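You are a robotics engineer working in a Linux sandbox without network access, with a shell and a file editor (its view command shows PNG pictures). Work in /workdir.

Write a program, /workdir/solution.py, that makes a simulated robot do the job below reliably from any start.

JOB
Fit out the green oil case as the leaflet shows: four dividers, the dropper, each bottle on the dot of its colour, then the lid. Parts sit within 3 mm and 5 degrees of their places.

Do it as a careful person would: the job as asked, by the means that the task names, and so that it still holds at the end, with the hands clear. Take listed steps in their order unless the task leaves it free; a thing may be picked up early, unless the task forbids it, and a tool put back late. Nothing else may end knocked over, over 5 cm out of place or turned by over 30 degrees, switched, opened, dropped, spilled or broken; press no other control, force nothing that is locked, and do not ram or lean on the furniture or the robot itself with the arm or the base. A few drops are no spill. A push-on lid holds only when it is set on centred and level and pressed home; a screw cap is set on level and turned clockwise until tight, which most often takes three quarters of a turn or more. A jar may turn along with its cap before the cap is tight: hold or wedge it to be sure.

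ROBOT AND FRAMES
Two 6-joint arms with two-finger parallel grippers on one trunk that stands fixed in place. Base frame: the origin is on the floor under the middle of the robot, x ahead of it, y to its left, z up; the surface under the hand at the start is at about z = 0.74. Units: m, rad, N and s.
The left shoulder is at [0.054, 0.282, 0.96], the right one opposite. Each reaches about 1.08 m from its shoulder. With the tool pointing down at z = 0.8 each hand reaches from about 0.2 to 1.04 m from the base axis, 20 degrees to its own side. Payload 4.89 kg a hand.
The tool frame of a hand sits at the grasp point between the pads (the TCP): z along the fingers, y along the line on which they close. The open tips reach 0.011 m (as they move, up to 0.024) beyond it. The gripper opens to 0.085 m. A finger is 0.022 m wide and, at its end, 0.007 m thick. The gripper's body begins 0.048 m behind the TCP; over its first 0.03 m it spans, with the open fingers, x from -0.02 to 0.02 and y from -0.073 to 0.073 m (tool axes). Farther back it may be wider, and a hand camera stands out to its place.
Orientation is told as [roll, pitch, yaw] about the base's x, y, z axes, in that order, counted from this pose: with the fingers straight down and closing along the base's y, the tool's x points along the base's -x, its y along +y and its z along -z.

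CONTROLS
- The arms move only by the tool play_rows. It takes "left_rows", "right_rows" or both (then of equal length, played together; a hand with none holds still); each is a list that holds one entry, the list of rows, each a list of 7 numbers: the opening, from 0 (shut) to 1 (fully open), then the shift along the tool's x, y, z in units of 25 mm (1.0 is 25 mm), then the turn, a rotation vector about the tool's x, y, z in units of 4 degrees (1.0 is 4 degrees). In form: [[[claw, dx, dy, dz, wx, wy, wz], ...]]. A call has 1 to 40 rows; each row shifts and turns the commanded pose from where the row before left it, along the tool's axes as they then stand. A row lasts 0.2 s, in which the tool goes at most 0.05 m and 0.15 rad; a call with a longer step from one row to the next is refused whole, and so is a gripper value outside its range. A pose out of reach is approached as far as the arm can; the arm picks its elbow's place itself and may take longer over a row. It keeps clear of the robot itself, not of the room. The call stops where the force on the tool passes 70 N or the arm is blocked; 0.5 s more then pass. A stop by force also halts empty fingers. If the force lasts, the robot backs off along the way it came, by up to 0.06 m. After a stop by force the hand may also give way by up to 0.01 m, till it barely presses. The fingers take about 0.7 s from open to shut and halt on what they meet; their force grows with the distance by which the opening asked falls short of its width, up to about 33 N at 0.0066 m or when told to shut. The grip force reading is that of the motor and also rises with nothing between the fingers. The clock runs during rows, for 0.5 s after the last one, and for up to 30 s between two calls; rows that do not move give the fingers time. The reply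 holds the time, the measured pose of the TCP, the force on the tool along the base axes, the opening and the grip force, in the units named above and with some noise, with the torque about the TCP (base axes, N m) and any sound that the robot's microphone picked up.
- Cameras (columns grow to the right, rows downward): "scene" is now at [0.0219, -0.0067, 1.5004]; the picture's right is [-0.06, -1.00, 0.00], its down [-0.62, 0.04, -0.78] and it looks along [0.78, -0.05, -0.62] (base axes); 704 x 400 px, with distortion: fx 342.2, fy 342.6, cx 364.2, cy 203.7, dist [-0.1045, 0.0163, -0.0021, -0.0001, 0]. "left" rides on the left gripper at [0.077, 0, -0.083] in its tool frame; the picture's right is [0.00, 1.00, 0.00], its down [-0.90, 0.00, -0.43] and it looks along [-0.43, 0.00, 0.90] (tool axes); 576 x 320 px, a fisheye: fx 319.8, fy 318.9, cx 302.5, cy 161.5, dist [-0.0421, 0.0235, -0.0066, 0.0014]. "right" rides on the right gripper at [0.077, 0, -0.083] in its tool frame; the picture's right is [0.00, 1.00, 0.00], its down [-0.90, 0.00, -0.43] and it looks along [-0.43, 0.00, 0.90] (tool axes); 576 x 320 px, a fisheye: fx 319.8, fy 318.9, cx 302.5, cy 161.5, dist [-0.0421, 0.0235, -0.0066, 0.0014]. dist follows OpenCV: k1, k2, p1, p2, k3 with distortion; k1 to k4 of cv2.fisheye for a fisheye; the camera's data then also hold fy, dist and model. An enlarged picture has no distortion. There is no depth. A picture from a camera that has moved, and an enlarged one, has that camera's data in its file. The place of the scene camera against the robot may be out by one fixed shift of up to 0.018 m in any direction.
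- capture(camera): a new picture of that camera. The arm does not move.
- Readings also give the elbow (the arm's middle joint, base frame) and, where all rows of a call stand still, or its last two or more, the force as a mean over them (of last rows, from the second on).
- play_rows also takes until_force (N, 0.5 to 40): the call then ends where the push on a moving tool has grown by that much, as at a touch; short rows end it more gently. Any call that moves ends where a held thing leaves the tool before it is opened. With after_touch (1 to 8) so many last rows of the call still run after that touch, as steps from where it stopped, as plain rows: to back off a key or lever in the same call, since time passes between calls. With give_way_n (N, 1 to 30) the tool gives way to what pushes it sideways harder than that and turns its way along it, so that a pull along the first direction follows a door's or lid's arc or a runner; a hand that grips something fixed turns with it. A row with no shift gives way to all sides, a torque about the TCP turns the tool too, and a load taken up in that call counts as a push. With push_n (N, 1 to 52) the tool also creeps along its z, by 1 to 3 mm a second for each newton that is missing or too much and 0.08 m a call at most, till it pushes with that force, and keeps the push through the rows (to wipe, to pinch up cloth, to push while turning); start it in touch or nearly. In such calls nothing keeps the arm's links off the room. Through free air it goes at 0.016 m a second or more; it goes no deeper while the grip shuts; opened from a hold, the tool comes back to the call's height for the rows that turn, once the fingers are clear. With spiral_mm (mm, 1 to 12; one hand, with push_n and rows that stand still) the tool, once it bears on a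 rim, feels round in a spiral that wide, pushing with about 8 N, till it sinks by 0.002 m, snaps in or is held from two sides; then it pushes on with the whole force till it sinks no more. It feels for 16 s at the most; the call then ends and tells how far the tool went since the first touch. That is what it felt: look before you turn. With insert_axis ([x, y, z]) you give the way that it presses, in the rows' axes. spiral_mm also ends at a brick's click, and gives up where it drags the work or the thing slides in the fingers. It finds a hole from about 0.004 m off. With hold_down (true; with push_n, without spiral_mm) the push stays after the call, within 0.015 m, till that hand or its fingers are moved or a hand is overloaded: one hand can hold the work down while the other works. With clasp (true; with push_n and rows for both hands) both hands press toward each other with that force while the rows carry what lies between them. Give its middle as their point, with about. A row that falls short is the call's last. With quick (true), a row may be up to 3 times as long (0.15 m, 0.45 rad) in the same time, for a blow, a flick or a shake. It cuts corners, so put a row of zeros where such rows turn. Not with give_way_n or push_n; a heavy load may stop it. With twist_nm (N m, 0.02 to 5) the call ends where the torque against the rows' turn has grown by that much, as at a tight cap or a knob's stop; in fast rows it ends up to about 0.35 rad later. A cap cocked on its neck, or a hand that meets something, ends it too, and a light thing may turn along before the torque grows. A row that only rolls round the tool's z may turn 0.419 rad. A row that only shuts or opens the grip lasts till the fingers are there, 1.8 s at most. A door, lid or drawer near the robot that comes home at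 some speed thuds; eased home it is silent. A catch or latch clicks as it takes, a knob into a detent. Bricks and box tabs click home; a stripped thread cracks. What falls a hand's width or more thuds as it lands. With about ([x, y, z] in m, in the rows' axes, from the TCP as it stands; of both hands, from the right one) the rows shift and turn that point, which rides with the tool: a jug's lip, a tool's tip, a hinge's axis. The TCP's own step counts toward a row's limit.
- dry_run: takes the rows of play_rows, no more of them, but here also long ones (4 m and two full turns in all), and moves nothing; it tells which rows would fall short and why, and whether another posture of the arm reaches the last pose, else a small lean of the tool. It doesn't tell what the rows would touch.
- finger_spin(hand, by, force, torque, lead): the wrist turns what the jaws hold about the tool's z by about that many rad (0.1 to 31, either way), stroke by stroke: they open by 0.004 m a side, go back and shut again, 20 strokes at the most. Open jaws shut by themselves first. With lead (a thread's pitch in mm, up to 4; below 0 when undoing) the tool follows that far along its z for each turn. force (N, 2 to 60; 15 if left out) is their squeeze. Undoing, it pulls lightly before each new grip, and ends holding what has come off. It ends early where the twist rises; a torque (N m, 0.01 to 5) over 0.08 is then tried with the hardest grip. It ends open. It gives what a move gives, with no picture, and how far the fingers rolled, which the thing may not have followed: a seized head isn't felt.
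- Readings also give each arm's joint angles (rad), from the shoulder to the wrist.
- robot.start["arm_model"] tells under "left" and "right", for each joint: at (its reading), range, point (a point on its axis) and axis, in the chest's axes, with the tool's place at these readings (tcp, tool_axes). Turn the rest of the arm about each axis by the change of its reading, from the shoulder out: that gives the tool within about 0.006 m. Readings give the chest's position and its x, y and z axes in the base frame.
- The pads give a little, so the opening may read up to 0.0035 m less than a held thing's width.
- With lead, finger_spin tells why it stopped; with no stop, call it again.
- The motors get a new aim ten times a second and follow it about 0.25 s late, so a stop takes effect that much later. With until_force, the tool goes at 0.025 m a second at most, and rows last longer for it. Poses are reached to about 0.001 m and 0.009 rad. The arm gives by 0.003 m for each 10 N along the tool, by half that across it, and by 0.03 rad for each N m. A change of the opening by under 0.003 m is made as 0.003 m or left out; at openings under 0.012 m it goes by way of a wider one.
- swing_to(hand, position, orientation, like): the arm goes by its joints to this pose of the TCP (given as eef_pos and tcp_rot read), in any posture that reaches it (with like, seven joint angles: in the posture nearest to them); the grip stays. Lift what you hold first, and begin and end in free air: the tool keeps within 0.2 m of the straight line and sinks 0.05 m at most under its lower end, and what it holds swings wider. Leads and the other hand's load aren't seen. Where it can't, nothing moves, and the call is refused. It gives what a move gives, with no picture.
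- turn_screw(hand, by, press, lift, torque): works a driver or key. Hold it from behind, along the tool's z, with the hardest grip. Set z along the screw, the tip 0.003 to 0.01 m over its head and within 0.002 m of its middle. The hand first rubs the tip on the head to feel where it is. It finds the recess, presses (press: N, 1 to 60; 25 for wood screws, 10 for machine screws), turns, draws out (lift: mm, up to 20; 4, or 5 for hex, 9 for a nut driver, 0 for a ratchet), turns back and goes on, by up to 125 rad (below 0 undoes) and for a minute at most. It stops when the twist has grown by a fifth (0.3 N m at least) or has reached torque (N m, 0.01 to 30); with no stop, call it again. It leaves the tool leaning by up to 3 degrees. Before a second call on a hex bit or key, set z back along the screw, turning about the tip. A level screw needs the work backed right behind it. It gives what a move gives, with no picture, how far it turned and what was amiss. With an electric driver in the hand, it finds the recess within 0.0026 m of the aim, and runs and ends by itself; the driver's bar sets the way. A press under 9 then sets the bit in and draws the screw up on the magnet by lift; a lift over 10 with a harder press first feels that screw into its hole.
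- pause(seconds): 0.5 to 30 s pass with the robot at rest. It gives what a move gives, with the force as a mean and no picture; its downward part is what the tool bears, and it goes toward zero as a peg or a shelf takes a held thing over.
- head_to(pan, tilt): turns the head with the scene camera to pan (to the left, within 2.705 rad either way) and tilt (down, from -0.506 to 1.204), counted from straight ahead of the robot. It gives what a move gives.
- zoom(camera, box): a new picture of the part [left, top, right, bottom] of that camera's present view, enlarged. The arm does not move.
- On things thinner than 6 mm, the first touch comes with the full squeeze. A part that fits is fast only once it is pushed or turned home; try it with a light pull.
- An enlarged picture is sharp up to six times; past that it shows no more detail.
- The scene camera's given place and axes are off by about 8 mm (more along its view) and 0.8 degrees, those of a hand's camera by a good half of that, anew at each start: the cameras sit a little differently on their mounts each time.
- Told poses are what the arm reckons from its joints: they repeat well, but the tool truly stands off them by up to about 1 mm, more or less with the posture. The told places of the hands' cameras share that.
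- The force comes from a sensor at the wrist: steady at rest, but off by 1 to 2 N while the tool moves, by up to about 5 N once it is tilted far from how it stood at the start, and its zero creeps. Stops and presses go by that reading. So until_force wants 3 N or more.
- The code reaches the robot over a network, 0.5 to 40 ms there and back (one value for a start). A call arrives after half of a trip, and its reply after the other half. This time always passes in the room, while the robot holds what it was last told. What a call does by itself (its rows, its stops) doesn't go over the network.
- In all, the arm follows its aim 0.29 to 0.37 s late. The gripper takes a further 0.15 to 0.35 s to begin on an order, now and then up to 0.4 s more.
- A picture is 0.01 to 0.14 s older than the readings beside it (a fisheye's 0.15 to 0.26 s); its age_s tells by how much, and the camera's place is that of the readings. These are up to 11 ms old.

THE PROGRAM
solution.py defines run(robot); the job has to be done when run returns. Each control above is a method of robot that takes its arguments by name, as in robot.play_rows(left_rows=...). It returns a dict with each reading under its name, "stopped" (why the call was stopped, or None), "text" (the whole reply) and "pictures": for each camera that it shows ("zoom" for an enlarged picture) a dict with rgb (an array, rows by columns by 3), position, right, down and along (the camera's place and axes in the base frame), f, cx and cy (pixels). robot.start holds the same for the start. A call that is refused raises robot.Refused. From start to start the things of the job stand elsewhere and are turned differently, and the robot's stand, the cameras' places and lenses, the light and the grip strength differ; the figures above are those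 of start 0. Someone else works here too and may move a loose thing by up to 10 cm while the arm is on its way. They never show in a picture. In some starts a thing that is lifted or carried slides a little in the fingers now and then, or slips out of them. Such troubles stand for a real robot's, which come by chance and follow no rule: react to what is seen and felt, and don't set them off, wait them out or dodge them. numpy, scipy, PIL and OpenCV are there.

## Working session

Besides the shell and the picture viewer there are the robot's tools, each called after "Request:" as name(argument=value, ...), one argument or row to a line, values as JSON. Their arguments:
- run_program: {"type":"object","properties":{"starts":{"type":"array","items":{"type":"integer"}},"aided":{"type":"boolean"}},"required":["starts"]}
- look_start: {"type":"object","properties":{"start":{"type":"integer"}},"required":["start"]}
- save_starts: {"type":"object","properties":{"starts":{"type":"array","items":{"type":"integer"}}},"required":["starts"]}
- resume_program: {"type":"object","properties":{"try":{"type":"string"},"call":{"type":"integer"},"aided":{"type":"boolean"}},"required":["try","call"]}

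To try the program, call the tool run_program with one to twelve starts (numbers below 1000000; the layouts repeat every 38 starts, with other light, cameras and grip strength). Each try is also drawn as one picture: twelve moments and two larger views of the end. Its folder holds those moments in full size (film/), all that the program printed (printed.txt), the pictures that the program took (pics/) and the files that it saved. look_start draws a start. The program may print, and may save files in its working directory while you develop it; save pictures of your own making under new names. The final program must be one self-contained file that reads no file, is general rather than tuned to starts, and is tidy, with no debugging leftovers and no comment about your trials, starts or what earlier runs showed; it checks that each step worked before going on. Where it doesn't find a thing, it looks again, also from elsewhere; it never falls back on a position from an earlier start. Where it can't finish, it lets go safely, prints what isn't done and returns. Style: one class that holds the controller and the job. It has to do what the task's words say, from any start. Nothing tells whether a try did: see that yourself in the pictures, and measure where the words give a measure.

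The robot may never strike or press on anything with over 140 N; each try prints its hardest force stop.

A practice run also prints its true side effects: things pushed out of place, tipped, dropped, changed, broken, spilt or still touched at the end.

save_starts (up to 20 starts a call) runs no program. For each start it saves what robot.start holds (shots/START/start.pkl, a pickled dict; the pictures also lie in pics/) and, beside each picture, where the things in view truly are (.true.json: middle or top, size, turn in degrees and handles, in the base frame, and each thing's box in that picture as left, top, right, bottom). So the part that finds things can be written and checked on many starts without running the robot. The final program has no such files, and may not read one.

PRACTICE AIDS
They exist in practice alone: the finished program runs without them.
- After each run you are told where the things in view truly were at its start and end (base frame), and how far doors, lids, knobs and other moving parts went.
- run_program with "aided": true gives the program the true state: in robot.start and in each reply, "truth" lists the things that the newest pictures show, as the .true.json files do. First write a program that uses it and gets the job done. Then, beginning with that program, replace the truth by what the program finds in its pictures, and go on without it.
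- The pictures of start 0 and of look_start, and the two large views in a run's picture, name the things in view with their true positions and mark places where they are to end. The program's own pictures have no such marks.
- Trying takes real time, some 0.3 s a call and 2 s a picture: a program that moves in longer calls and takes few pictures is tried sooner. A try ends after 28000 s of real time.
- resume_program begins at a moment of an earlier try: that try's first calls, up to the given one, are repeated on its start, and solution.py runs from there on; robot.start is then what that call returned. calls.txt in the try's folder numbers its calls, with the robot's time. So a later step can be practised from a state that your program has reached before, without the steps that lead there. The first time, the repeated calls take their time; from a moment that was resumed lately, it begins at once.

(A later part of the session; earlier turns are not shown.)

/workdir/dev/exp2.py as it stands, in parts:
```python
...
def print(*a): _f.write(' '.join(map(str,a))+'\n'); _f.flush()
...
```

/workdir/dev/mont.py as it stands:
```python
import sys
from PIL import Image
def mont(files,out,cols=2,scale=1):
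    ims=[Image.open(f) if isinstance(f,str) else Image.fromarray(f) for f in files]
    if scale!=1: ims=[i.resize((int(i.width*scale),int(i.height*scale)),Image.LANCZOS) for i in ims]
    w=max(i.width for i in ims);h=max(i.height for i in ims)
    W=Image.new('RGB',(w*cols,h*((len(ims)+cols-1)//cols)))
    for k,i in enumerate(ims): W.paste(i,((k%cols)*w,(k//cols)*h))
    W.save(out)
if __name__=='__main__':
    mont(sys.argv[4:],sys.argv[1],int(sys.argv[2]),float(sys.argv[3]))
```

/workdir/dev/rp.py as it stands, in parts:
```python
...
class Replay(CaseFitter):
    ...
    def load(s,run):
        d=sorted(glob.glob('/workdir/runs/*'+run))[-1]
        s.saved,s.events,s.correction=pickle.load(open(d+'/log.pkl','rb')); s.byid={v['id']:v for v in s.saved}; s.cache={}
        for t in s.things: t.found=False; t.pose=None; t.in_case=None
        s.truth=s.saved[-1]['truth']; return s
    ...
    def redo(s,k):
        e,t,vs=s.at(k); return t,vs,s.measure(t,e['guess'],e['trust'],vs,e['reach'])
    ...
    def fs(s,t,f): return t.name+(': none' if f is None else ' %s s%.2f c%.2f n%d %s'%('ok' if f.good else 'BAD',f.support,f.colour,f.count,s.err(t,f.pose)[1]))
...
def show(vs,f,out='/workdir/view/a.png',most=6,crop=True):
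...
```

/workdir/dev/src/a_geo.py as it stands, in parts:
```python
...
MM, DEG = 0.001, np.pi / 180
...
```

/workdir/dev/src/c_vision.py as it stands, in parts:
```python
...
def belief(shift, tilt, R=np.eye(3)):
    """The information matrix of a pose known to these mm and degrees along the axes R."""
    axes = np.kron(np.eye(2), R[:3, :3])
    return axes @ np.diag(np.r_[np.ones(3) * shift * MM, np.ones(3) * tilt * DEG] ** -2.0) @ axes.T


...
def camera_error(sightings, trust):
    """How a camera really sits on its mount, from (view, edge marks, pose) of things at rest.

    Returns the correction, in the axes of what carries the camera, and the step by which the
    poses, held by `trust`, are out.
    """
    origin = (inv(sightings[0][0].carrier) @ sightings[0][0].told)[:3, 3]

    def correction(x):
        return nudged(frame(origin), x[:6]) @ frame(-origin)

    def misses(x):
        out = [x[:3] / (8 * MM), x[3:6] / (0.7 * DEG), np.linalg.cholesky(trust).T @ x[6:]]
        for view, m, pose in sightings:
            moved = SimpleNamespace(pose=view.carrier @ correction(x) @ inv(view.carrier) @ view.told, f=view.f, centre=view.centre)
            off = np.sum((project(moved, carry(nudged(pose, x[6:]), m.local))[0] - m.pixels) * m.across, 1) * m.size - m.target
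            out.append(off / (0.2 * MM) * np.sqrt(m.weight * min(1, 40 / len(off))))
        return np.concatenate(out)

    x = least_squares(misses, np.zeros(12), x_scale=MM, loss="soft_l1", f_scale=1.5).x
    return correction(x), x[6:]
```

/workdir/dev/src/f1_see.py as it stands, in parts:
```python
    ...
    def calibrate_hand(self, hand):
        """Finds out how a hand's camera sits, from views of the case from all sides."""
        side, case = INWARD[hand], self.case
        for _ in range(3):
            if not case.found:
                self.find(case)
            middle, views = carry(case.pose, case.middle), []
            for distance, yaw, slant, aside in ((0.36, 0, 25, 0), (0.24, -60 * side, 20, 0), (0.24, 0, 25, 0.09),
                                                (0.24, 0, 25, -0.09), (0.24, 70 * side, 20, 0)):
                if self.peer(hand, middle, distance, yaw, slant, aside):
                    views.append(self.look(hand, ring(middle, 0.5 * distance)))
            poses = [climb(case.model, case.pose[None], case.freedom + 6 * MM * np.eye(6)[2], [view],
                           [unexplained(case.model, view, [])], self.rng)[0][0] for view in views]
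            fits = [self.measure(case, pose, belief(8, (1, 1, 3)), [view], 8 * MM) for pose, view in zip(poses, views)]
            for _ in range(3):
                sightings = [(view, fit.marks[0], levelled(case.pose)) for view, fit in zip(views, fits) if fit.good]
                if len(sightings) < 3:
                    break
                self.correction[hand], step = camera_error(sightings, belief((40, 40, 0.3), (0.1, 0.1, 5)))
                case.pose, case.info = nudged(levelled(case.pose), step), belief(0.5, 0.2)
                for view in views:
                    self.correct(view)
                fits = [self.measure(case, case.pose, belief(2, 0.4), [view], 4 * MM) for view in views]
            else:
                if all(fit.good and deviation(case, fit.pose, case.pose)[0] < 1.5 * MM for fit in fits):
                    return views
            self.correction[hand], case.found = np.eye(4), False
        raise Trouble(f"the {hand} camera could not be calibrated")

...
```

```bash
cd /workdir; cut -c1-200 runs/014_start0/log.txt | head -182; ls runs/014_start0 runs/014_start0/film | head -40
```

```text
[0 t0 cpu2] survey 
   search leaflet #0 ok s0.71 c0.94 n398 at(1.033 0.007 0.739)
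   search case #11 ok s0.83 c0.88 n769 at(0.834 -0.024 0.764) err(1.2 0.5 0.3) tilt 0.2/0 dyaw -0.3
 [5 t7 cpu4] calibrate_hand left
 [23 t38 cpu8] calibrate_hand right
   search leaflet #56 ok s0.69 c0.96 n367 at(1.032 0.006 0.735)
   search lid #65 ok s0.75 c0.96 n748 at(0.926 0.329 0.778) err(-1.2 0.9 -2.2) tilt 0.6/0 dyaw 0.1
   search tray #72 ok s0.57 c0.88 n1477 at(0.869 -0.284 0.735)
 [47 t78 cpu18] calibrate_scene 
   search pale divider #87 ok s0.66 c0.91 n1257 at(0.741 0.261 0.761) err(-1.5 0.9 -1.6) tilt 0.5/0 dyaw -0.4
   search pale divider #91 ok s0.73 c0.67 n1219 at(0.767 0.260 0.762) err(-1.6 0.6 -1.2) tilt 0.1/0 dyaw -0.1
   search dark divider #100 ok s0.78 c0.87 n1294 at(0.794 0.258 0.762) err(-1.6 1.1 -0.9) tilt 0.1/0 dyaw -0.1
   search dark divider #110 ok s0.80 c0.75 n1181 at(0.821 0.256 0.762) err(-1.7 0.5 -0.7) tilt 0.3/0 dyaw -0.2
   search rack #111 ok s0.64 c0.87 n933 at(0.860 0.254 0.739)
   search teal bottle #119 ok s0.58 c0.72 n953 at(0.945 -0.378 0.781) err(-4.4 1.9 4.4) !! tilt 4.1/0
   search blue bottle #126 ok s0.62 c0.79 n1057 at(0.745 -0.309 0.776) err(-0.5 -0.4 -1.2) tilt 2.6/0
   search purple bottle #129 ok s0.61 c0.77 n1439 at(0.862 -0.140 0.747) err(-0.6 -0.9 -6.0) !! tilt 92.2/90
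   search orange bottle #131 ok s0.55 c0.73 n1481 at(0.833 -0.294 0.776) err(-0.4 0.1 -0.7) tilt 2.5/0
   search yellow bottle #138 ok s0.57 c0.72 n1074 at(0.888 -0.426 0.778) err(-0.3 0.4 0.8) tilt 5.7/0
   search green bottle #140 ok s0.60 c0.73 n612 at(0.639 -0.260 0.767) err(-2.0 -0.3 -2.8) !! tilt 2.1/0
   search pink bottle #144 ok s0.51 c0.81 n849 at(1.047 -0.338 0.750) err(-2.6 -0.7 -1.8) !! tilt 93.7/90
   search red bottle #149 ok s0.73 c0.85 n547 at(0.685 -0.407 0.767) err(-1.0 -0.5 -2.8) !! tilt 5.2/0
   search white bottle #154 ok s0.48 c0.80 n1017 at(0.994 -0.222 0.775) err(-1.0 -0.4 -2.3) tilt 0.3/0
   search dropper #155 ok s0.56 c0.93 n437 at(0.972 -0.423 0.757) err(-2.2 0.9 1.0) tilt 2.4/9
[47 t78 cpu57] bring_case 
 [47 t78 cpu57] inspect case
   search case #157 ok s0.72 c0.83 n1767 at(0.833 -0.025 0.760) err(-0.4 -0.1 -3.8) !! tilt 0.2/0 dyaw -0.6
   track leaflet #162 ok s0.85 c0.95 n90 at(1.031 0.005 0.736)
   track tray #163 ok s0.88 c1.00 n87 at(0.869 -0.284 0.734)
   track rack #164 ok s0.62 c0.96 n112 at(0.863 0.251 0.738)
   track purple bottle #165 ok s0.63 c0.81 n482 at(0.862 -0.139 0.748) err(-1.2 -0.2 -5.0) !! tilt 88.5/90
 [51 t116 cpu59] take case 
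   way right cost 5+30 open 25 lean -0 w 7 q (14 66 38 0 0 -21)
   track case #166 ok s0.80 c0.88 n809 at(0.833 -0.025 0.761) err(0.1 0.3 -3.4) !! tilt 0.2/0 dyaw -0.6
   align (0.6 -0.1 0.0) (0.1 -0.0 -0.1) x1 (0.6 -0.1 0.0) (0.1 -0.0 -0.1)
 [59 t131 cpu59] leave right 
   held #167 True s0.67 c0.81 n1474 slip (0.3 -0.9 1.2) (0.8 -0.7 -0.1) at(0.633 -0.001 0.843) err(-0.6 -0.6 -3.8) !! tilt 1.0/1 dyaw 0.6
   align (0.8 0.1 0.0) (0.1 -0.2 0.1) x2 (-0.1 -0.2 0.4) (0.0 0.2 0.1)
 [69 t146 cpu59] inspect case
   search case #168 ok s0.71 c0.79 n1584 at(0.633 -0.000 0.760) err(-0.5 -0.3 -3.5) !! tilt 0.1/0 dyaw 0.2
[73 t152 cpu61] install pale divider
 [73 t152 cpu61] inspect pale divider
   search pale divider #176 ok s0.85 c0.99 n494 at(0.741 0.261 0.761) err(-1.1 1.1 -1.7) tilt 0.2/0 dyaw -0.2
   track rack #179 ok s0.60 c0.88 n303 at(0.860 0.254 0.738)
   track pale divider #180 ok s0.83 c0.80 n469 at(0.768 0.260 0.761) err(-1.0 0.7 -1.8) tilt 0.2/0 dyaw -0.2
   track dark divider #181 ok s0.85 c0.93 n482 at(0.795 0.258 0.761) err(-1.0 1.2 -1.5) tilt 0.3/0 dyaw -0.3
   track dark divider #182 ok s0.86 c0.81 n412 at(0.822 0.257 0.761) err(-0.9 0.6 -1.7) tilt 0.3/0 dyaw -0.3
 [78 t163 cpu63] plan pale divider
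 [78 t163 cpu63] take pale divider 
   way left cost 32+0 open 13 lean -0 w 3 q (-2 42 88 -0 0 -89)
   track pale divider #183 ok s0.97 c1.00 n147 at(0.741 0.261 0.761) err(-0.9 0.9 -2.2) tilt 0.4/0 dyaw -0.2
   align (0.6 -0.1 0.0) (0.2 -0.0 -0.1) x1 (0.6 -0.1 0.1) (0.2 -0.0 -0.1)
 [86 t179 cpu63] leave left 
   track case #184 ok s0.62 c0.93 n812 at(0.632 0.000 0.761) err(-0.6 0.4 -2.8) tilt 0.1/0 dyaw 0.6
   held #186 True s0.78 c0.95 n259 slip (1.2 0.2 1.7) (0.9 -0.3 -0.0) at(0.653 -0.010 0.836) err(-1.7 -0.1 -3.6) !! tilt 1.1/0 dyaw 0.3
   align (0.5 0.1 0.0) (0.1 -0.3 0.2) x1 (0.4 0.1 0.1) (0.1 -0.3 0.2)
   track case #187 ok s0.71 c0.84 n1581 at(0.634 0.001 0.761) err(-1.3 0.5 -2.8) !! tilt 0.4/0 dyaw -0.1
   check pale divider SEATED s0.91 c0.75 n297 off (-0.1 -0.4 0.3) 0.3deg at(0.655 -0.008 0.759) err(-1.0 0.7 -2.4) tilt 0.5/0 dyaw -0.2
[97 t194 cpu64] install pale divider
 [97 t194 cpu64] inspect pale divider
   search pale divider #190 ok s0.81 c0.97 n465 at(0.768 0.260 0.762) err(-1.4 0.6 -0.5) tilt 0.3/0 dyaw -0.2
   track rack #194 ok s0.54 c0.90 n302 at(0.859 0.254 0.738)
   track dark divider #195 ok s0.80 c0.92 n368 at(0.794 0.258 0.763) err(-1.6 1.2 -0.3) tilt 0.8/0 dyaw -0.4
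   track dark divider #196 ok s0.81 c0.88 n322 at(0.822 0.257 0.762) err(-1.5 0.7 -0.8) tilt 0.4/0 dyaw -0.1
   track lid #197 ok s0.71 c0.64 n68 at(0.926 0.329 0.780) err(-1.3 1.1 -0.3) tilt 1.8/0 dyaw -1.1
 [101 t201 cpu66] plan pale divider
 [101 t201 cpu66] take pale divider 
   way left cost 77+0 open 13 lean -0 w 3 q (-2 44 82 -0 -0 -89)
   track pale divider #198 ok s0.96 c1.00 n215 at(0.768 0.259 0.762) err(-1.4 0.0 -1.4) tilt 0.3/0 dyaw -0.1
   align (0.5 0.2 0.0) (0.1 -0.2 -0.2) x2 (-0.5 0.2 0.1) (0.0 0.4 0.4)
   STOP stopped in row 6 (left hand): the held thing left the tool; the commanded pose is now the measured one
   TROUBLE 110 the pale divider slipped out of the fingers
[110 t218 cpu66] install pale divider
 [110 t218 cpu66] inspect pale divider
  [110 t218 cpu66] find pale divider
   search pale divider #199 ok s0.59 c0.96 n314 at(0.738 0.259 0.756) err(-11.4 2.4 -2.2) !! tilt 8.6/53 dyaw 0.7
   search pale divider #203 ok s0.62 c0.93 n304 at(0.740 0.263 0.751) err(-9.1 6.0 -6.6) !! tilt 13.4/53 dyaw 1.1
   track rack #208 ok s0.61 c0.74 n249 at(0.858 0.254 0.738)
   track dark divider #209 ok s0.86 c0.96 n241 at(0.794 0.258 0.763) err(-1.4 1.2 -0.4) tilt 0.4/0 dyaw -0.1
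   track dark divider #210 ok s0.82 c0.86 n196 at(0.820 0.257 0.763) err(-1.6 0.8 -0.3) tilt 0.7/0 dyaw -0.3
 [118 t233 cpu69] plan pale divider
 [118 t233 cpu69] take pale divider 
   way left cost 10+0 open 21 lean -0 w 3 q (-3 40 99 -13 4 89)
   track pale divider #211 BAD s0.51 c0.21 n128 at(0.738 0.265 0.751) err(-11.1 7.9 -7.4) !! tilt 15.9/53 dyaw 0.2
   search pale divider #212 ok s0.62 c0.79 n214 at(0.745 0.254 0.750) err(-4.4 -3.3 -8.1) !! tilt 93.9/53 dyaw -0.1
   TROUBLE 120 the pale divider is not where it was
[120 t239 cpu69] install pale divider
 [120 t239 cpu69] inspect pale divider
   search pale divider #220 ok s0.57 c0.98 n307 at(0.753 0.258 0.742) err(4.0 0.7 -16.2) !! tilt 12.7/53 dyaw 0.7
   track rack #221 ok s0.58 c0.80 n265 at(0.858 0.255 0.738)
   track dark divider #222 ok s0.80 c0.96 n300 at(0.794 0.258 0.763) err(-1.3 1.3 -0.2) tilt 0.6/0 dyaw 0.1
   track dark divider #223 ok s0.78 c0.66 n251 at(0.821 0.257 0.762) err(-1.2 0.8 -0.6) tilt 0.2/0 dyaw 0.0
 [124 t245 cpu71] plan pale divider
   TROUBLE 124 there is no way to take the pale divider
[124 t245 cpu71] install pale divider
 [124 t245 cpu71] inspect pale divider
   search pale divider #226 ok s0.59 c0.92 n330 at(0.741 0.257 0.752) err(-8.2 0.1 -5.5) !! tilt 17.9/53 dyaw 0.0
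   track rack #229 ok s0.55 c0.75 n278 at(0.858 0.254 0.738)
   track dark divider #230 ok s0.82 c0.95 n321 at(0.794 0.258 0.762) err(-1.1 1.1 -0.5) tilt 0.5/0 dyaw 0.1
   track dark divider #231 ok s0.80 c0.76 n262 at(0.821 0.257 0.762) err(-1.0 0.6 -0.7) tilt 0.4/0 dyaw 0.1
   track lid #232 BAD s0.57 c0.29 n39 at(0.925 0.329 0.780) err(-2.4 1.0 -0.1) tilt 1.7/0 dyaw -1.1
 [128 t252 cpu72] plan pale divider
 [128 t252 cpu72] take pale divider 
   way left cost 11+0 open 21 lean -0 w 3 q (-2 40 103 -18 0 -89)
   track pale divider #233 ok s0.51 c0.77 n129 at(0.742 0.258 0.753) err(-7.4 1.4 -5.3) !! tilt 21.5/53 dyaw -0.3
   align (-0.6 -0.0 0.0) (0.0 0.1 0.1) x1 (-0.6 -0.0 0.0) (0.0 0.1 0.1)
 [136 t268 cpu73] leave left 
   track case #234 ok s0.71 c0.74 n823 at(0.634 0.001 0.763) err(-1.3 0.7 -1.4) tilt 0.3/0 dyaw -0.2
   held #236 True s0.79 c0.97 n250 slip (1.3 -2.2 -5.9) (1.0 -0.7 -0.2) at(0.631 0.021 0.844) err(-2.0 0.2 -3.1) !! tilt 1.6/2 dyaw -0.3
   align (-0.3 -0.0 0.0) (-0.1 -0.3 0.0) x1 (-0.3 -0.0 0.1) (-0.1 -0.3 0.0)
   track case #237 ok s0.76 c0.71 n1538 at(0.634 0.001 0.763) err(-0.7 0.6 -1.3) tilt 0.4/0 dyaw -0.2
   check pale divider SEATED s0.90 c0.71 n281 off (0.5 -0.3 -0.1) 0.1deg at(0.632 0.024 0.760) err(-1.3 0.8 -1.5) tilt 0.3/0 dyaw -0.2
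[147 t283 cpu74] install dark divider
 [147 t283 cpu74] inspect dark divider
   search dark divider #240 ok s0.84 c0.96 n487 at(0.788 0.259 0.762) err(-1.4 0.5 -1.0) tilt 0.1/0 dyaw -0.3
   track rack #245 ok s0.66 c0.86 n367 at(0.853 0.255 0.738)
   track dark divider #246 BAD s0.38 c0.90 n410 at(0.817 0.257 0.764) err(0.8 0.7 0.6) tilt 0.3/0 dyaw -0.2
   track lid #247 ok s0.61 c0.87 n115 at(0.920 0.330 0.781) err(-1.9 1.0 1.2) tilt 0.8/1 dyaw -0.2
   search dark divider #250 ok s0.81 c0.96 n387 at(0.814 0.257 0.762) err(-1.5 1.0 -0.7) tilt 0.6/0 dyaw -0.5
 [151 t291 cpu76] plan dark divider
 [151 t291 cpu76] take dark divider 
   way left cost 77+0 open 13 lean -0 w 3 q (-2 47 78 -0 0 -89)
   track dark divider #251 ok s0.87 c1.00 n216 at(0.788 0.257 0.762) err(-1.2 -1.0 -0.8) tilt 0.7/0 dyaw -0.3
   align (0.0 -0.3 0.0) (-0.3 0.1 -0.1) x2 (0.1 -0.4 0.0) (0.3 0.0 -0.2)
 [160 t308 cpu76] leave left 
   track case #252 ok s0.85 c0.71 n728 at(0.634 0.001 0.764) err(-1.2 1.0 -0.4) tilt 0.3/0 dyaw -0.7
   held #254 True s0.77 c0.98 n310 slip (0.2 -0.6 1.7) (0.2 -0.2 -0.1) at(0.628 -0.004 0.835) err(-0.7 0.4 -2.7) tilt 0.6/0 dyaw 0.5
   align (-0.8 -0.2 0.0) (0.1 -0.3 -0.3) x2 (0.4 -0.2 -0.1) (0.1 -0.1 0.3)
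   track case #255 ok s0.80 c0.68 n1407 at(0.634 0.001 0.764) err(-1.4 1.1 -0.1) tilt 0.2/0 dyaw -0.2
   check dark divider SEATED s0.92 c0.86 n206 off (-0.0 0.2 -1.2) 0.7deg at(0.629 -0.003 0.760) err(-1.1 1.5 -1.3) tilt 0.6/0 dyaw 0.4
[172 t326 cpu77] install dark divider
 [172 t326 cpu77] inspect dark divider
   search dark divider #257 ok s0.84 c0.98 n471 at(0.815 0.257 0.762) err(-1.3 0.9 -1.0) tilt 0.3/0 dyaw -0.2
   track rack #263 ok s0.65 c0.96 n369 at(0.853 0.255 0.738)
   track lid #264 ok s0.63 c0.97 n151 at(0.921 0.329 0.779) err(-1.0 0.4 -0.5) tilt 1.0/1 dyaw -0.4
 [176 t332 cpu78] plan dark divider
 [176 t332 cpu78] take dark divider 
   way left cost 37+0 open 13 lean -15 w 3 q (-7 52 68 1 15 -94)
   track dark divider #265 ok s0.87 c1.00 n216 at(0.815 0.256 0.762) err(-1.1 0.1 -0.7) tilt 0.4/0 dyaw -0.3
   align (-0.5 0.2 0.0) (0.3 0.1 0.3) x2 (0.6 0.3 -0.2) (-0.3 0.0 -0.3)
 [185 t348 cpu78] leave left 
   track case #266 ok s0.81 c0.62 n665 at(0.634 0.001 0.764) err(-1.4 0.9 -0.3) tilt 0.1/0 dyaw -0.2
   held #268 True s0.74 c0.99 n367 slip (1.1 -0.2 1.4) (-0.5 -0.5 0.0) at(0.657 0.020 0.839) err(-1.4 0.9 -2.7) !! tilt 1.3/1 dyaw 0.8
   align (-0.5 1.4 0.0) (-0.3 -0.4 0.1) x3 (0.5 -0.0 0.3) (0.2 0.1 0.1)
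   track case #269 ok s0.79 c0.57 n1395 at(0.634 0.001 0.764) err(-1.3 1.0 -0.5) tilt 0.2/0 dyaw -0.4
   check dark divider SEATED s0.96 c0.78 n207 off (-0.0 -0.1 -1.1) 0.8deg at(0.658 0.019 0.760) err(-0.8 0.6 -1.5) tilt 0.6/0 dyaw 0.2
[198 t368 cpu79] install dropper
 [198 t368 cpu79] inspect dropper
   search dropper #271 ok s0.69 c0.99 n322 at(0.974 -0.424 0.751) err(0.1 -0.1 -5.1) !! tilt 1.7/9
   track tray #274 ok s0.52 c0.95 n208 at(0.871 -0.285 0.734)
   track teal bottle #275 ok s0.49 c0.58 n482 at(0.945 -0.379 0.780) err(-4.3 0.8 2.8) !! tilt 6.6/0
   track yellow bottle #276 ok s0.57 c0.68 n432 at(0.888 -0.426 0.777) err(0.2 0.4 0.4) tilt 5.0/0
 [203 t379 cpu80] plan dropper
 [203 t379 cpu80] take dropper 
   way right cost 87+4 open 23 lean 90 w 16 q (-10 76 22 2 4 2)
   track dropper #277 ok s0.73 c0.98 n174 at(0.973 -0.424 0.753) err(-0.7 0.3 -3.4) !! tilt 2.7/9
   align (-0.4 -0.5 0.0) (-0.2 -0.3 0.1) x1 (-0.5 -0.5 0.1) (-0.2 -0.3 0.1)
 [211 t394 cpu80] leave right 
   track case #278 BAD s0.51 c0.46 n536 at(0.635 -0.000 0.763) err(-0.4 -0.1 -0.6) tilt 0.3/0 dyaw -0.6
   track case #279 ok s0.79 c0.73 n630 at(0.634 0.001 0.763) err(-0.8 1.0 -0.8) tilt 0.4/0 dyaw -0.3
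   held #280 True s0.67 c0.60 n240 slip (-0.6 -1.1 1.1) (0.7 -2.2 -0.1) at(0.586 -0.032 0.863) err(-0.5 -1.0 -4.0) !! tilt 2.0/9
   align (-1.4 -1.2 0.0) (-0.4 -0.1 -0.1) x2 (0.5 -0.2 0.0) (0.1 -0.1 -0.1)
   track case #281 BAD s0.61 c0.49 n1251 at(0.634 0.001 0.763) err(-0.9 0.8 -0.7) tilt 0.5/0 dyaw -0.5
 [223 t413 cpu81] inspect case
   search case: none
  [227 t421 cpu83] find case
   search case: none
   search case #293 ok s0.83 c0.62 n1379 at(0.635 0.001 0.762) err(-0.1 1.1 -1.6) tilt 0.5/0 dyaw -0.3
   search case: none
  [240 t442 cpu87] find case
   search case: none
   search case #313 ok s0.83 c0.63 n1378 at(0.635 0.001 0.762) err(0.1 1.1 -1.9) tilt 0.5/0 dyaw -0.3
   search case: none
   TROUBLE 253 the case could not be measured
[253 t463 cpu93] install dropper
 [253 t463 cpu93] inspect dropper
   search dropper #321 ok s0.82 c0.89 n348 at(0.586 -0.031 0.785) err(-0.8 1.2 -0.5) tilt 0.0/9
 [257 t471 cpu94] plan dropper
 [257 t471 cpu94] take dropper 
   way left cost 10+0 open 34 lean -90 w 16 q (-29 41 86 1 -2 26)
   track dropper #325 ok s0.90 c0.87 n186 at(0.586 -0.030 0.787) err(-1.5 1.8 0.9) tilt 0.4/9
   align (1.6 0.7 0.0) (-0.4 -0.1 0.3) x2 (-0.4 -0.3 0.1) (0.1 0.4 0.3)
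runs/014_start0:
calls.txt
film
film.png
log.pkl
log.txt
pics
printed.txt
solution.py

runs/014_start0/film:
00_0s.png
01_19s.png
02_53s.png
03_113s.png
04_160s.png
05_201s.png
06_281s.png
07_355s.png
08_498s.png
09_618s.png
10_810s.png
11_862s.png
```

```bash
cd /workdir/dev; python3 rp.py 014_start0 381 387 389 396; nproc; free -g
```

```text
381 check purple bottle ok s0.66 c0.65 n199 err(0.6 1.8 -5.1) !! tilt 1.5/0
387 track case BAD s0.77 c0.46 n793 err(-0.5 0.1 -3.8) !! tilt 0.4/0
389 loose_fit case ok s0.56 c0.59 n122 err(-96.0 -58.9 -1.7) !! tilt 0.1/0
396 track purple bottle BAD s0.55 c0.33 n228 err(0.2 0.8 -6.2) !! tilt 2.2/0
2
               total        used        free      shared  buff/cache   available
Mem:               3           0           3           0           0           3
Swap:              0           0           0
```

View /workdir/view/a.png

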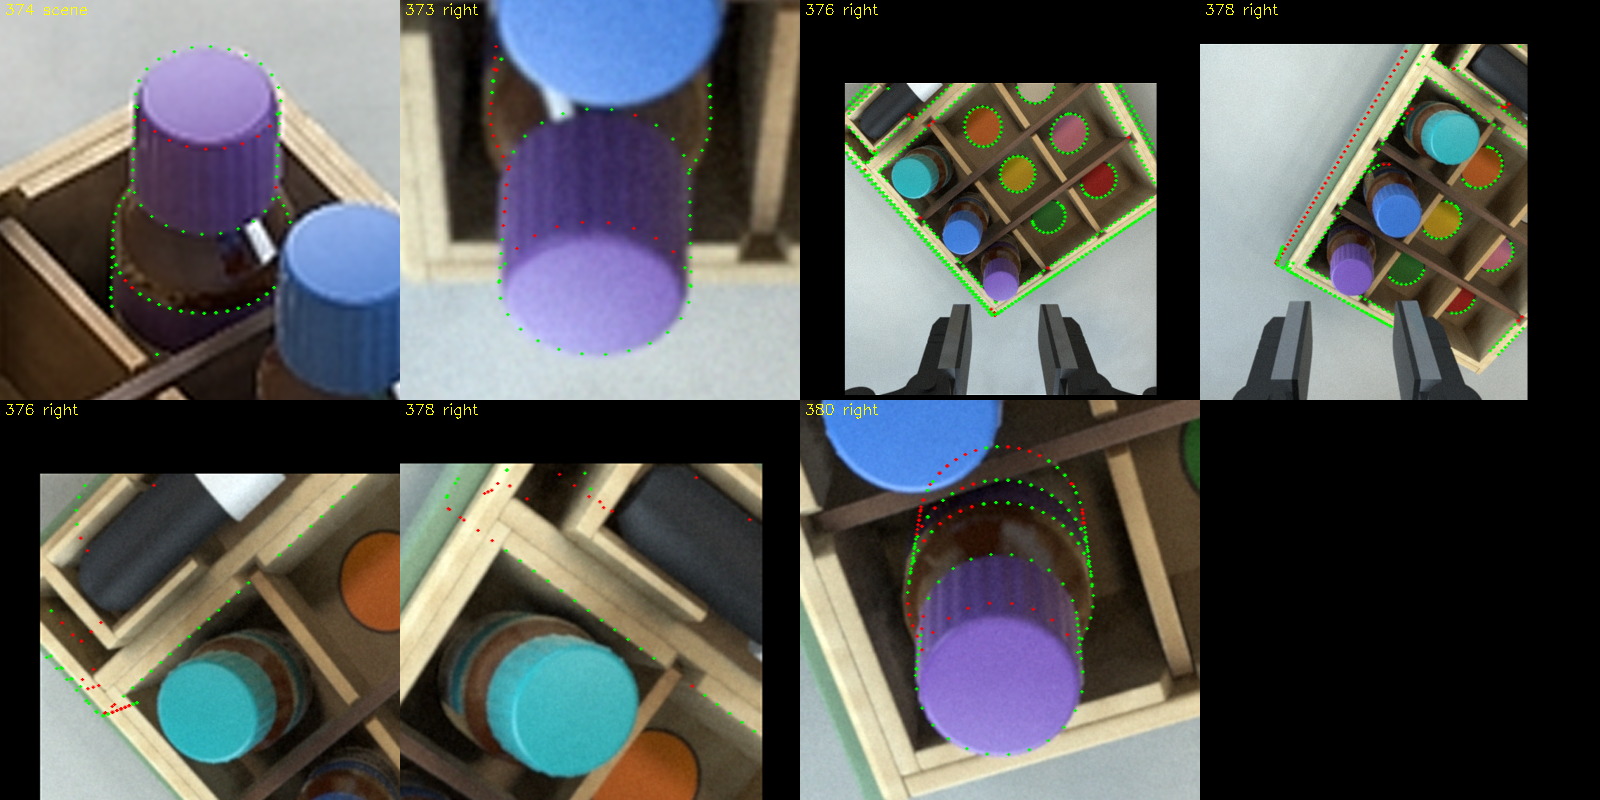

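```bash
cd /workdir/dev; cat sv.py; cat mont.py | head -20; ls ../runs; python3 - <<'E'
import pickle
s,e,c=pickle.load(open('/workdir/runs/014_start0/log.pkl','rb'))
for k,x in enumerate(e[:56]):
    if x['name']=='case' and k>11: print(k,x['by'],[i for i,_ in x['views']],'s%.2f c%.2f'%(x['support'],x['colour']),x['err'])
E
```

```text
"""replays the survey on logged views"""
from rp import *
class SV(Replay):
    def search(s,t,vs,*a):
        f=super().search(t,vs,*a); s.last[t.name]=(vs,f)
        if not s.quiet: s.out.append(s.fs(t,f))
        return f
    def park(s,h): pass
    def peer(s,*a): return True
    def tool(s,h): return np.eye(4) if hasattr(s,'saved') else super().tool(h)
    def look(s,cam,points):
        while s.saved[s.k]['camera']!=cam: s.k+=1
        s.k+=1; s.truth=s.saved[min(s.k+8,len(s.saved)-1)]['truth'] if not hasattr(s,'T') else s.T; return s.view(s.saved[s.k-1]['id'])
    def table_views(s):
        out=[]
        while s.saved[s.k]['camera']!='scene': s.k+=1
        while s.k<len(s.saved) and s.saved[s.k]['camera']=='scene': out.append(s.look('scene',None))
        return out
    def calibrate_hand(s,h):
        s.quiet=1; v=super().calibrate_hand(h); s.quiet=0; s.out.append(h+' '+s.err(s.case,s.case.pose)[1]); return v
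def go(run):
    s=SV(); s.load(run); s.k=0; s.quiet=0; s.out=[]; s.last={}; s.correction={c:np.eye(4) for c in s.correction}
    k=[i for i,v in enumerate(s.saved) if v['camera']=='right'][0]; k+=[v['camera'] for v in s.saved[k:]].index('scene'); s.T=s.saved[k+3]['truth']
    s.robot=SimpleNamespace(head_to=lambda **k:None,capture=lambda **k:{'pictures':{'scene':None}})
    t0=time.time()
    try: s.survey()
    except Exception as e: s.out.append('EXC '+repr(e))
    s.dt=time.time()-t0; return s
if __name__=='__main__':
    verbose=sys.argv[1]=='-v'
    for run in sys.argv[1+verbose:]:
        s=go(run); print(run,'%.0fs'%s.dt,'\n  '.join(['']+[o for o in s.out if verbose or '!!' in o or 'none' in o or 'EXC' in o]),flush=True)
import sys
from PIL import Image
def mont(files,out,cols=2,scale=1):
    ims=[Image.open(f) if isinstance(f,str) else Image.fromarray(f) for f in files]
    if scale!=1: ims=[i.resize((int(i.width*scale),int(i.height*scale)),Image.LANCZOS) for i in ims]
    w=max(i.width for i in ims);h=max(i.height for i in ims)
    W=Image.new('RGB',(w*cols,h*((len(ims)+cols-1)//cols)))
    for k,i in enumerate(ims): W.paste(i,((k%cols)*w,(k//cols)*h))
    W.save(out)
if __name__=='__main__':
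    mont(sys.argv[4:],sys.argv[1],int(sys.argv[2]),float(sys.argv[3]))
003_start0
004_start0
005_start0
006_start16
006_start4
007_start10
007_start11
007_start12
007_start20
007_start24
007_start27
007_start30
007_start37
007_start5
007_start6
008_start19
009_start1
009_start13
009_start18
009_start21
009_start25
009_start3
010_start19
011_start12
012_start0
013_start0
014_start0
12 loose_fit [5] s0.48 c0.57 at(0.844 -0.026 0.764) err(10.6 -0.5 0.1) !! tilt 0.1/0 dyaw 89.7
13 loose_fit [5] s0.57 c0.60 at(0.834 -0.024 0.764) err(1.3 0.5 0.3) tilt 0.1/0 dyaw -0.3
14 loose_fit [5] s0.42 c0.56 at(0.844 -0.026 0.764) err(10.8 -0.5 0.3) !! tilt 0.1/0 dyaw 89.5
15 calibrate_hand [7] s0.81 c0.89 at(0.830 -0.025 0.771) err(-3.4 0.2 7.2) !! tilt 0.6/0 dyaw -0.6
16 calibrate_hand [9] s0.84 c0.83 at(0.831 -0.026 0.771) err(-2.4 -0.9 7.4) !! tilt 0.6/0 dyaw -0.7
17 calibrate_hand [11] s0.82 c0.81 at(0.829 -0.025 0.771) err(-3.5 0.4 7.0) !! tilt 0.4/0 dyaw -0.6
18 calibrate_hand [13] s0.85 c0.91 at(0.829 -0.024 0.771) err(-4.5 1.0 6.8) !! tilt 0.5/0 dyaw -0.7
19 calibrate_hand [15] s0.85 c0.91 at(0.831 -0.022 0.771) err(-2.5 2.8 7.2) !! tilt 0.4/0 dyaw -0.7
20 calibrate_hand [7] s0.82 c0.88 at(0.832 -0.024 0.763) err(-1.1 0.9 -0.5) tilt 0.2/0 dyaw -0.3
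21 calibrate_hand [9] s0.83 c0.83 at(0.832 -0.024 0.764) err(-1.2 0.9 0.0) tilt 0.2/0 dyaw -0.4
22 calibrate_hand [11] s0.84 c0.81 at(0.832 -0.024 0.764) err(-1.3 1.0 -0.4) tilt 0.0/0 dyaw -0.3
23 calibrate_hand [13] s0.86 c0.91 at(0.832 -0.024 0.764) err(-1.3 0.9 -0.4) tilt 0.1/0 dyaw -0.4
24 calibrate_hand [15] s0.85 c0.91 at(0.832 -0.024 0.764) err(-1.2 0.9 -0.1) tilt 0.1/0 dyaw -0.3
25 calibrate_hand [7] s0.82 c0.88 at(0.832 -0.024 0.763) err(-1.2 0.9 -0.5) tilt 0.2/0 dyaw -0.3
26 calibrate_hand [9] s0.83 c0.83 at(0.832 -0.024 0.764) err(-1.2 0.9 0.0) tilt 0.2/0 dyaw -0.4
27 calibrate_hand [11] s0.84 c0.81 at(0.832 -0.024 0.764) err(-1.3 1.0 -0.3) tilt 0.0/0 dyaw -0.3
28 calibrate_hand [13] s0.86 c0.91 at(0.832 -0.024 0.764) err(-1.3 0.9 -0.4) tilt 0.1/0 dyaw -0.4
29 calibrate_hand [15] s0.85 c0.91 at(0.832 -0.024 0.764) err(-1.2 0.9 -0.1) tilt 0.0/0 dyaw -0.4
30 calibrate_hand [7] s0.82 c0.88 at(0.832 -0.024 0.763) err(-1.2 0.9 -0.5) tilt 0.2/0 dyaw -0.3
31 calibrate_hand [9] s0.83 c0.83 at(0.832 -0.024 0.764) err(-1.2 0.9 0.0) tilt 0.2/0 dyaw -0.4
32 calibrate_hand [11] s0.84 c0.81 at(0.832 -0.024 0.764) err(-1.3 1.0 -0.3) tilt 0.0/0 dyaw -0.3
33 calibrate_hand [13] s0.86 c0.91 at(0.832 -0.024 0.764) err(-1.3 0.9 -0.4) tilt 0.1/0 dyaw -0.4
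34 calibrate_hand [15] s0.85 c0.91 at(0.832 -0.024 0.764) err(-1.2 0.9 -0.1) tilt 0.0/0 dyaw -0.4
35 calibrate_hand [26] s0.73 c0.82 at(0.833 -0.022 0.764) err(-0.5 2.7 0.4) tilt 0.1/0 dyaw -0.1
36 calibrate_hand [28] s0.78 c0.87 at(0.835 -0.024 0.765) err(2.4 1.4 1.4) !! tilt 0.1/0 dyaw -0.1
37 calibrate_hand [30] s0.74 c0.86 at(0.831 -0.022 0.765) err(-1.6 2.8 1.5) !! tilt 0.3/0 dyaw -0.1
38 calibrate_hand [32] s0.71 c0.88 at(0.833 -0.022 0.766) err(0.0 3.0 1.8) !! tilt 0.2/0 dyaw -0.1
39 calibrate_hand [34] s0.77 c0.86 at(0.830 -0.024 0.765) err(-3.4 1.2 1.5) !! tilt 0.1/0 dyaw -0.1
40 calibrate_hand [26] s0.73 c0.82 at(0.833 -0.025 0.759) err(0.1 0.0 -4.5) !! tilt 0.3/0 dyaw -0.5
41 calibrate_hand [28] s0.79 c0.87 at(0.833 -0.025 0.760) err(-0.3 -0.2 -3.6) !! tilt 0.2/0 dyaw -0.5
42 calibrate_hand [30] s0.77 c0.85 at(0.832 -0.025 0.761) err(-0.7 -0.0 -3.1) !! tilt 0.3/0 dyaw -0.5
43 calibrate_hand [32] s0.74 c0.87 at(0.833 -0.025 0.760) err(-0.2 -0.3 -3.8) !! tilt 0.1/0 dyaw -0.5
44 calibrate_hand [34] s0.76 c0.87 at(0.833 -0.025 0.760) err(-0.4 0.0 -3.5) !! tilt 0.2/0 dyaw -0.6
45 calibrate_hand [26] s0.73 c0.82 at(0.833 -0.025 0.760) err(0.2 0.0 -4.4) !! tilt 0.2/0 dyaw -0.5
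46 calibrate_hand [28] s0.79 c0.87 at(0.833 -0.025 0.761) err(-0.3 -0.2 -3.5) !! tilt 0.2/0 dyaw -0.6
47 calibrate_hand [30] s0.77 c0.85 at(0.832 -0.025 0.761) err(-0.7 -0.0 -3.0) !! tilt 0.2/0 dyaw -0.6
48 calibrate_hand [32] s0.74 c0.87 at(0.833 -0.025 0.760) err(-0.2 -0.3 -3.7) !! tilt 0.1/0 dyaw -0.5
49 calibrate_hand [34] s0.76 c0.87 at(0.833 -0.025 0.761) err(-0.4 0.1 -3.4) !! tilt 0.2/0 dyaw -0.6
50 calibrate_hand [26] s0.73 c0.82 at(0.833 -0.025 0.760) err(0.2 0.0 -4.4) !! tilt 0.2/0 dyaw -0.5
51 calibrate_hand [28] s0.79 c0.87 at(0.833 -0.025 0.761) err(-0.3 -0.2 -3.5) !! tilt 0.2/0 dyaw -0.6
52 calibrate_hand [30] s0.77 c0.85 at(0.832 -0.025 0.761) err(-0.7 -0.0 -3.0) !! tilt 0.2/0 dyaw -0.6
53 calibrate_hand [32] s0.74 c0.87 at(0.833 -0.025 0.760) err(-0.2 -0.3 -3.7) !! tilt 0.1/0 dyaw -0.5
54 calibrate_hand [34] s0.76 c0.87 at(0.833 -0.025 0.761) err(-0.4 0.1 -3.4) !! tilt 0.2/0 dyaw -0.6
```

```bash
cd /workdir/dev; python3 - <<'E'
import re
def sub(f,a,b,n=1):
    s=open('src/'+f).read(); assert s.count(a)>=1,(f,a); open('src/'+f,'w').write(s.replace(a,b) if n==0 else s.replace(a,b,n))
sub('c_vision.py','''    x = least_squares(misses, np.zeros(12), x_scale=MM, loss="soft_l1", f_scale=1.5).x''','''    x = least_squares(misses, np.zeros(12), x_scale=MM).x''')
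sub('c_vision.py','''            out.append(off / (0.2 * MM) * np.sqrt(m.weight * min(1, 40 / len(off))))''','''            out.append(off / (0.2 * MM) * np.sqrt(m.weight * min(1, 40 / len(off)) / np.hypot(1, off / MM)))''')
sub('f1_see.py','belief((40, 40, 0.3), (0.1, 0.1, 5))','belief((40, 40, 0.05), (0.03, 0.03, 5))')
E
python3 sv.py -v 014_start0; python3 -c "
import pickle
s,e,c=pickle.load(open('/workdir/runs/014_start0/log.pkl','rb')); print(s[-1]['truth'][:3])"
```

```text
014_start0 47s 
  leaflet ok s0.71 c0.94 n398 at(1.033 0.007 0.739)
  case ok s0.83 c0.88 n769 err(1.2 0.5 0.3) tilt 0.2/0
  left err(-1.3 1.0 -0.0) tilt 0.0/0
  right err(-0.5 -0.1 -0.0) tilt 0.0/0
  leaflet ok s0.63 c0.96 n643 at(1.032 0.006 0.737)
  lid ok s0.75 c0.96 n747 err(-1.2 0.9 -2.0) tilt 0.6/0
  tray ok s0.59 c0.88 n1468 at(0.869 -0.284 0.739)
  pale divider ok s0.66 c0.92 n1256 err(-1.5 1.0 -0.6) tilt 0.3/0
  pale divider ok s0.73 c0.67 n1217 err(-1.6 0.6 -0.6) tilt 0.2/0
  dark divider ok s0.77 c0.86 n1288 err(-1.6 1.0 -0.5) tilt 0.2/0
  dark divider ok s0.77 c0.75 n1182 err(-1.7 0.6 -0.4) tilt 0.3/0
  rack ok s0.61 c0.85 n939 at(0.860 0.254 0.740)
  teal bottle ok s0.59 c0.73 n962 err(-1.8 1.0 2.2) !! tilt 2.8/0
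  blue bottle ok s0.67 c0.80 n1049 err(-1.6 0.6 1.1) tilt 2.2/0
  purple bottle ok s0.64 c0.81 n1529 err(-0.7 -0.7 -2.8) !! tilt 92.3/90
  orange bottle ok s0.62 c0.81 n1379 err(-0.4 0.3 -0.7) tilt 0.8/0
  yellow bottle ok s0.65 c0.81 n1152 err(-1.0 1.1 1.4) tilt 1.4/0
  green bottle ok s0.62 c0.77 n664 err(-1.2 0.2 -1.6) tilt 0.8/0
  pink bottle ok s0.50 c0.87 n872 err(-2.2 -0.8 1.5) tilt 93.9/90
  red bottle ok s0.71 c0.86 n540 err(1.9 -1.5 -4.5) !! tilt 3.3/0
  white bottle ok s0.54 c0.83 n906 err(-0.0 0.2 -0.5) tilt 1.1/0
  dropper: none
[{'name': 'case', 'centre': [0.635, 0.0, 0.764], 'size': [0.153, 0.141, 0.048], 'yaw': -144.0, 'tilt': 0, 'foot_top_z': [0.74, 0.788]}, {'name': 'pale divider', 'centre': [0.633, 0.024, 0.761], 'size': [0.11, 0.003, 0.03], 'yaw': -144.0, 'tilt': 0, 'foot_top_z': [0.746, 0.776]}, {'name': 'dark divider', 'centre': [0.659, 0.018, 0.761], 'size': [0.122, 0.003, 0.03], 'yaw': 126.0, 'tilt': 0, 'foot_top_z': [0.746, 0.776]}]
```

```bash
cd /workdir/dev; python3 - <<'E'
from rp import *
s=Replay().load('014_start0'); ims=[]
for k in (364,359,341,334):
    t,vs,f=s.redo(k); print(k,s.fs(t,f)); ims+=show(vs,f,None,2)
mont(ims,'/workdir/view/a.png',4)
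print([t for t in s.truth if 'bottle' in t['name']][:2])
E
```

```text
364 purple bottle ok s0.76 c0.88 n280 err(-1.0 -0.5 -3.9) !! tilt 94.0/90
359 purple bottle ok s0.62 c0.89 n492 err(-0.7 -1.0 -4.9) !! tilt 94.2/90
341 teal bottle ok s0.73 c0.81 n437 err(-1.0 -0.2 -5.1) !! tilt 2.8/1
334 teal bottle ok s0.68 c0.87 n485 err(-0.8 -0.0 -3.4) !! tilt 0.8/0
[{'name': 'purple bottle', 'centre': [0.863, -0.139, 0.753], 'size': [0.025, 0.025, 0.059], 'yaw': -6.0, 'tilt': 90, 'foot_top_z': [0.738, 0.767]}, {'name': 'blue bottle', 'centre': [0.746, -0.309, 0.777], 'size': [0.025, 0.025, 0.059], 'yaw': -171.0, 'tilt': 0, 'foot_top_z': [0.748, 0.807]}]
```

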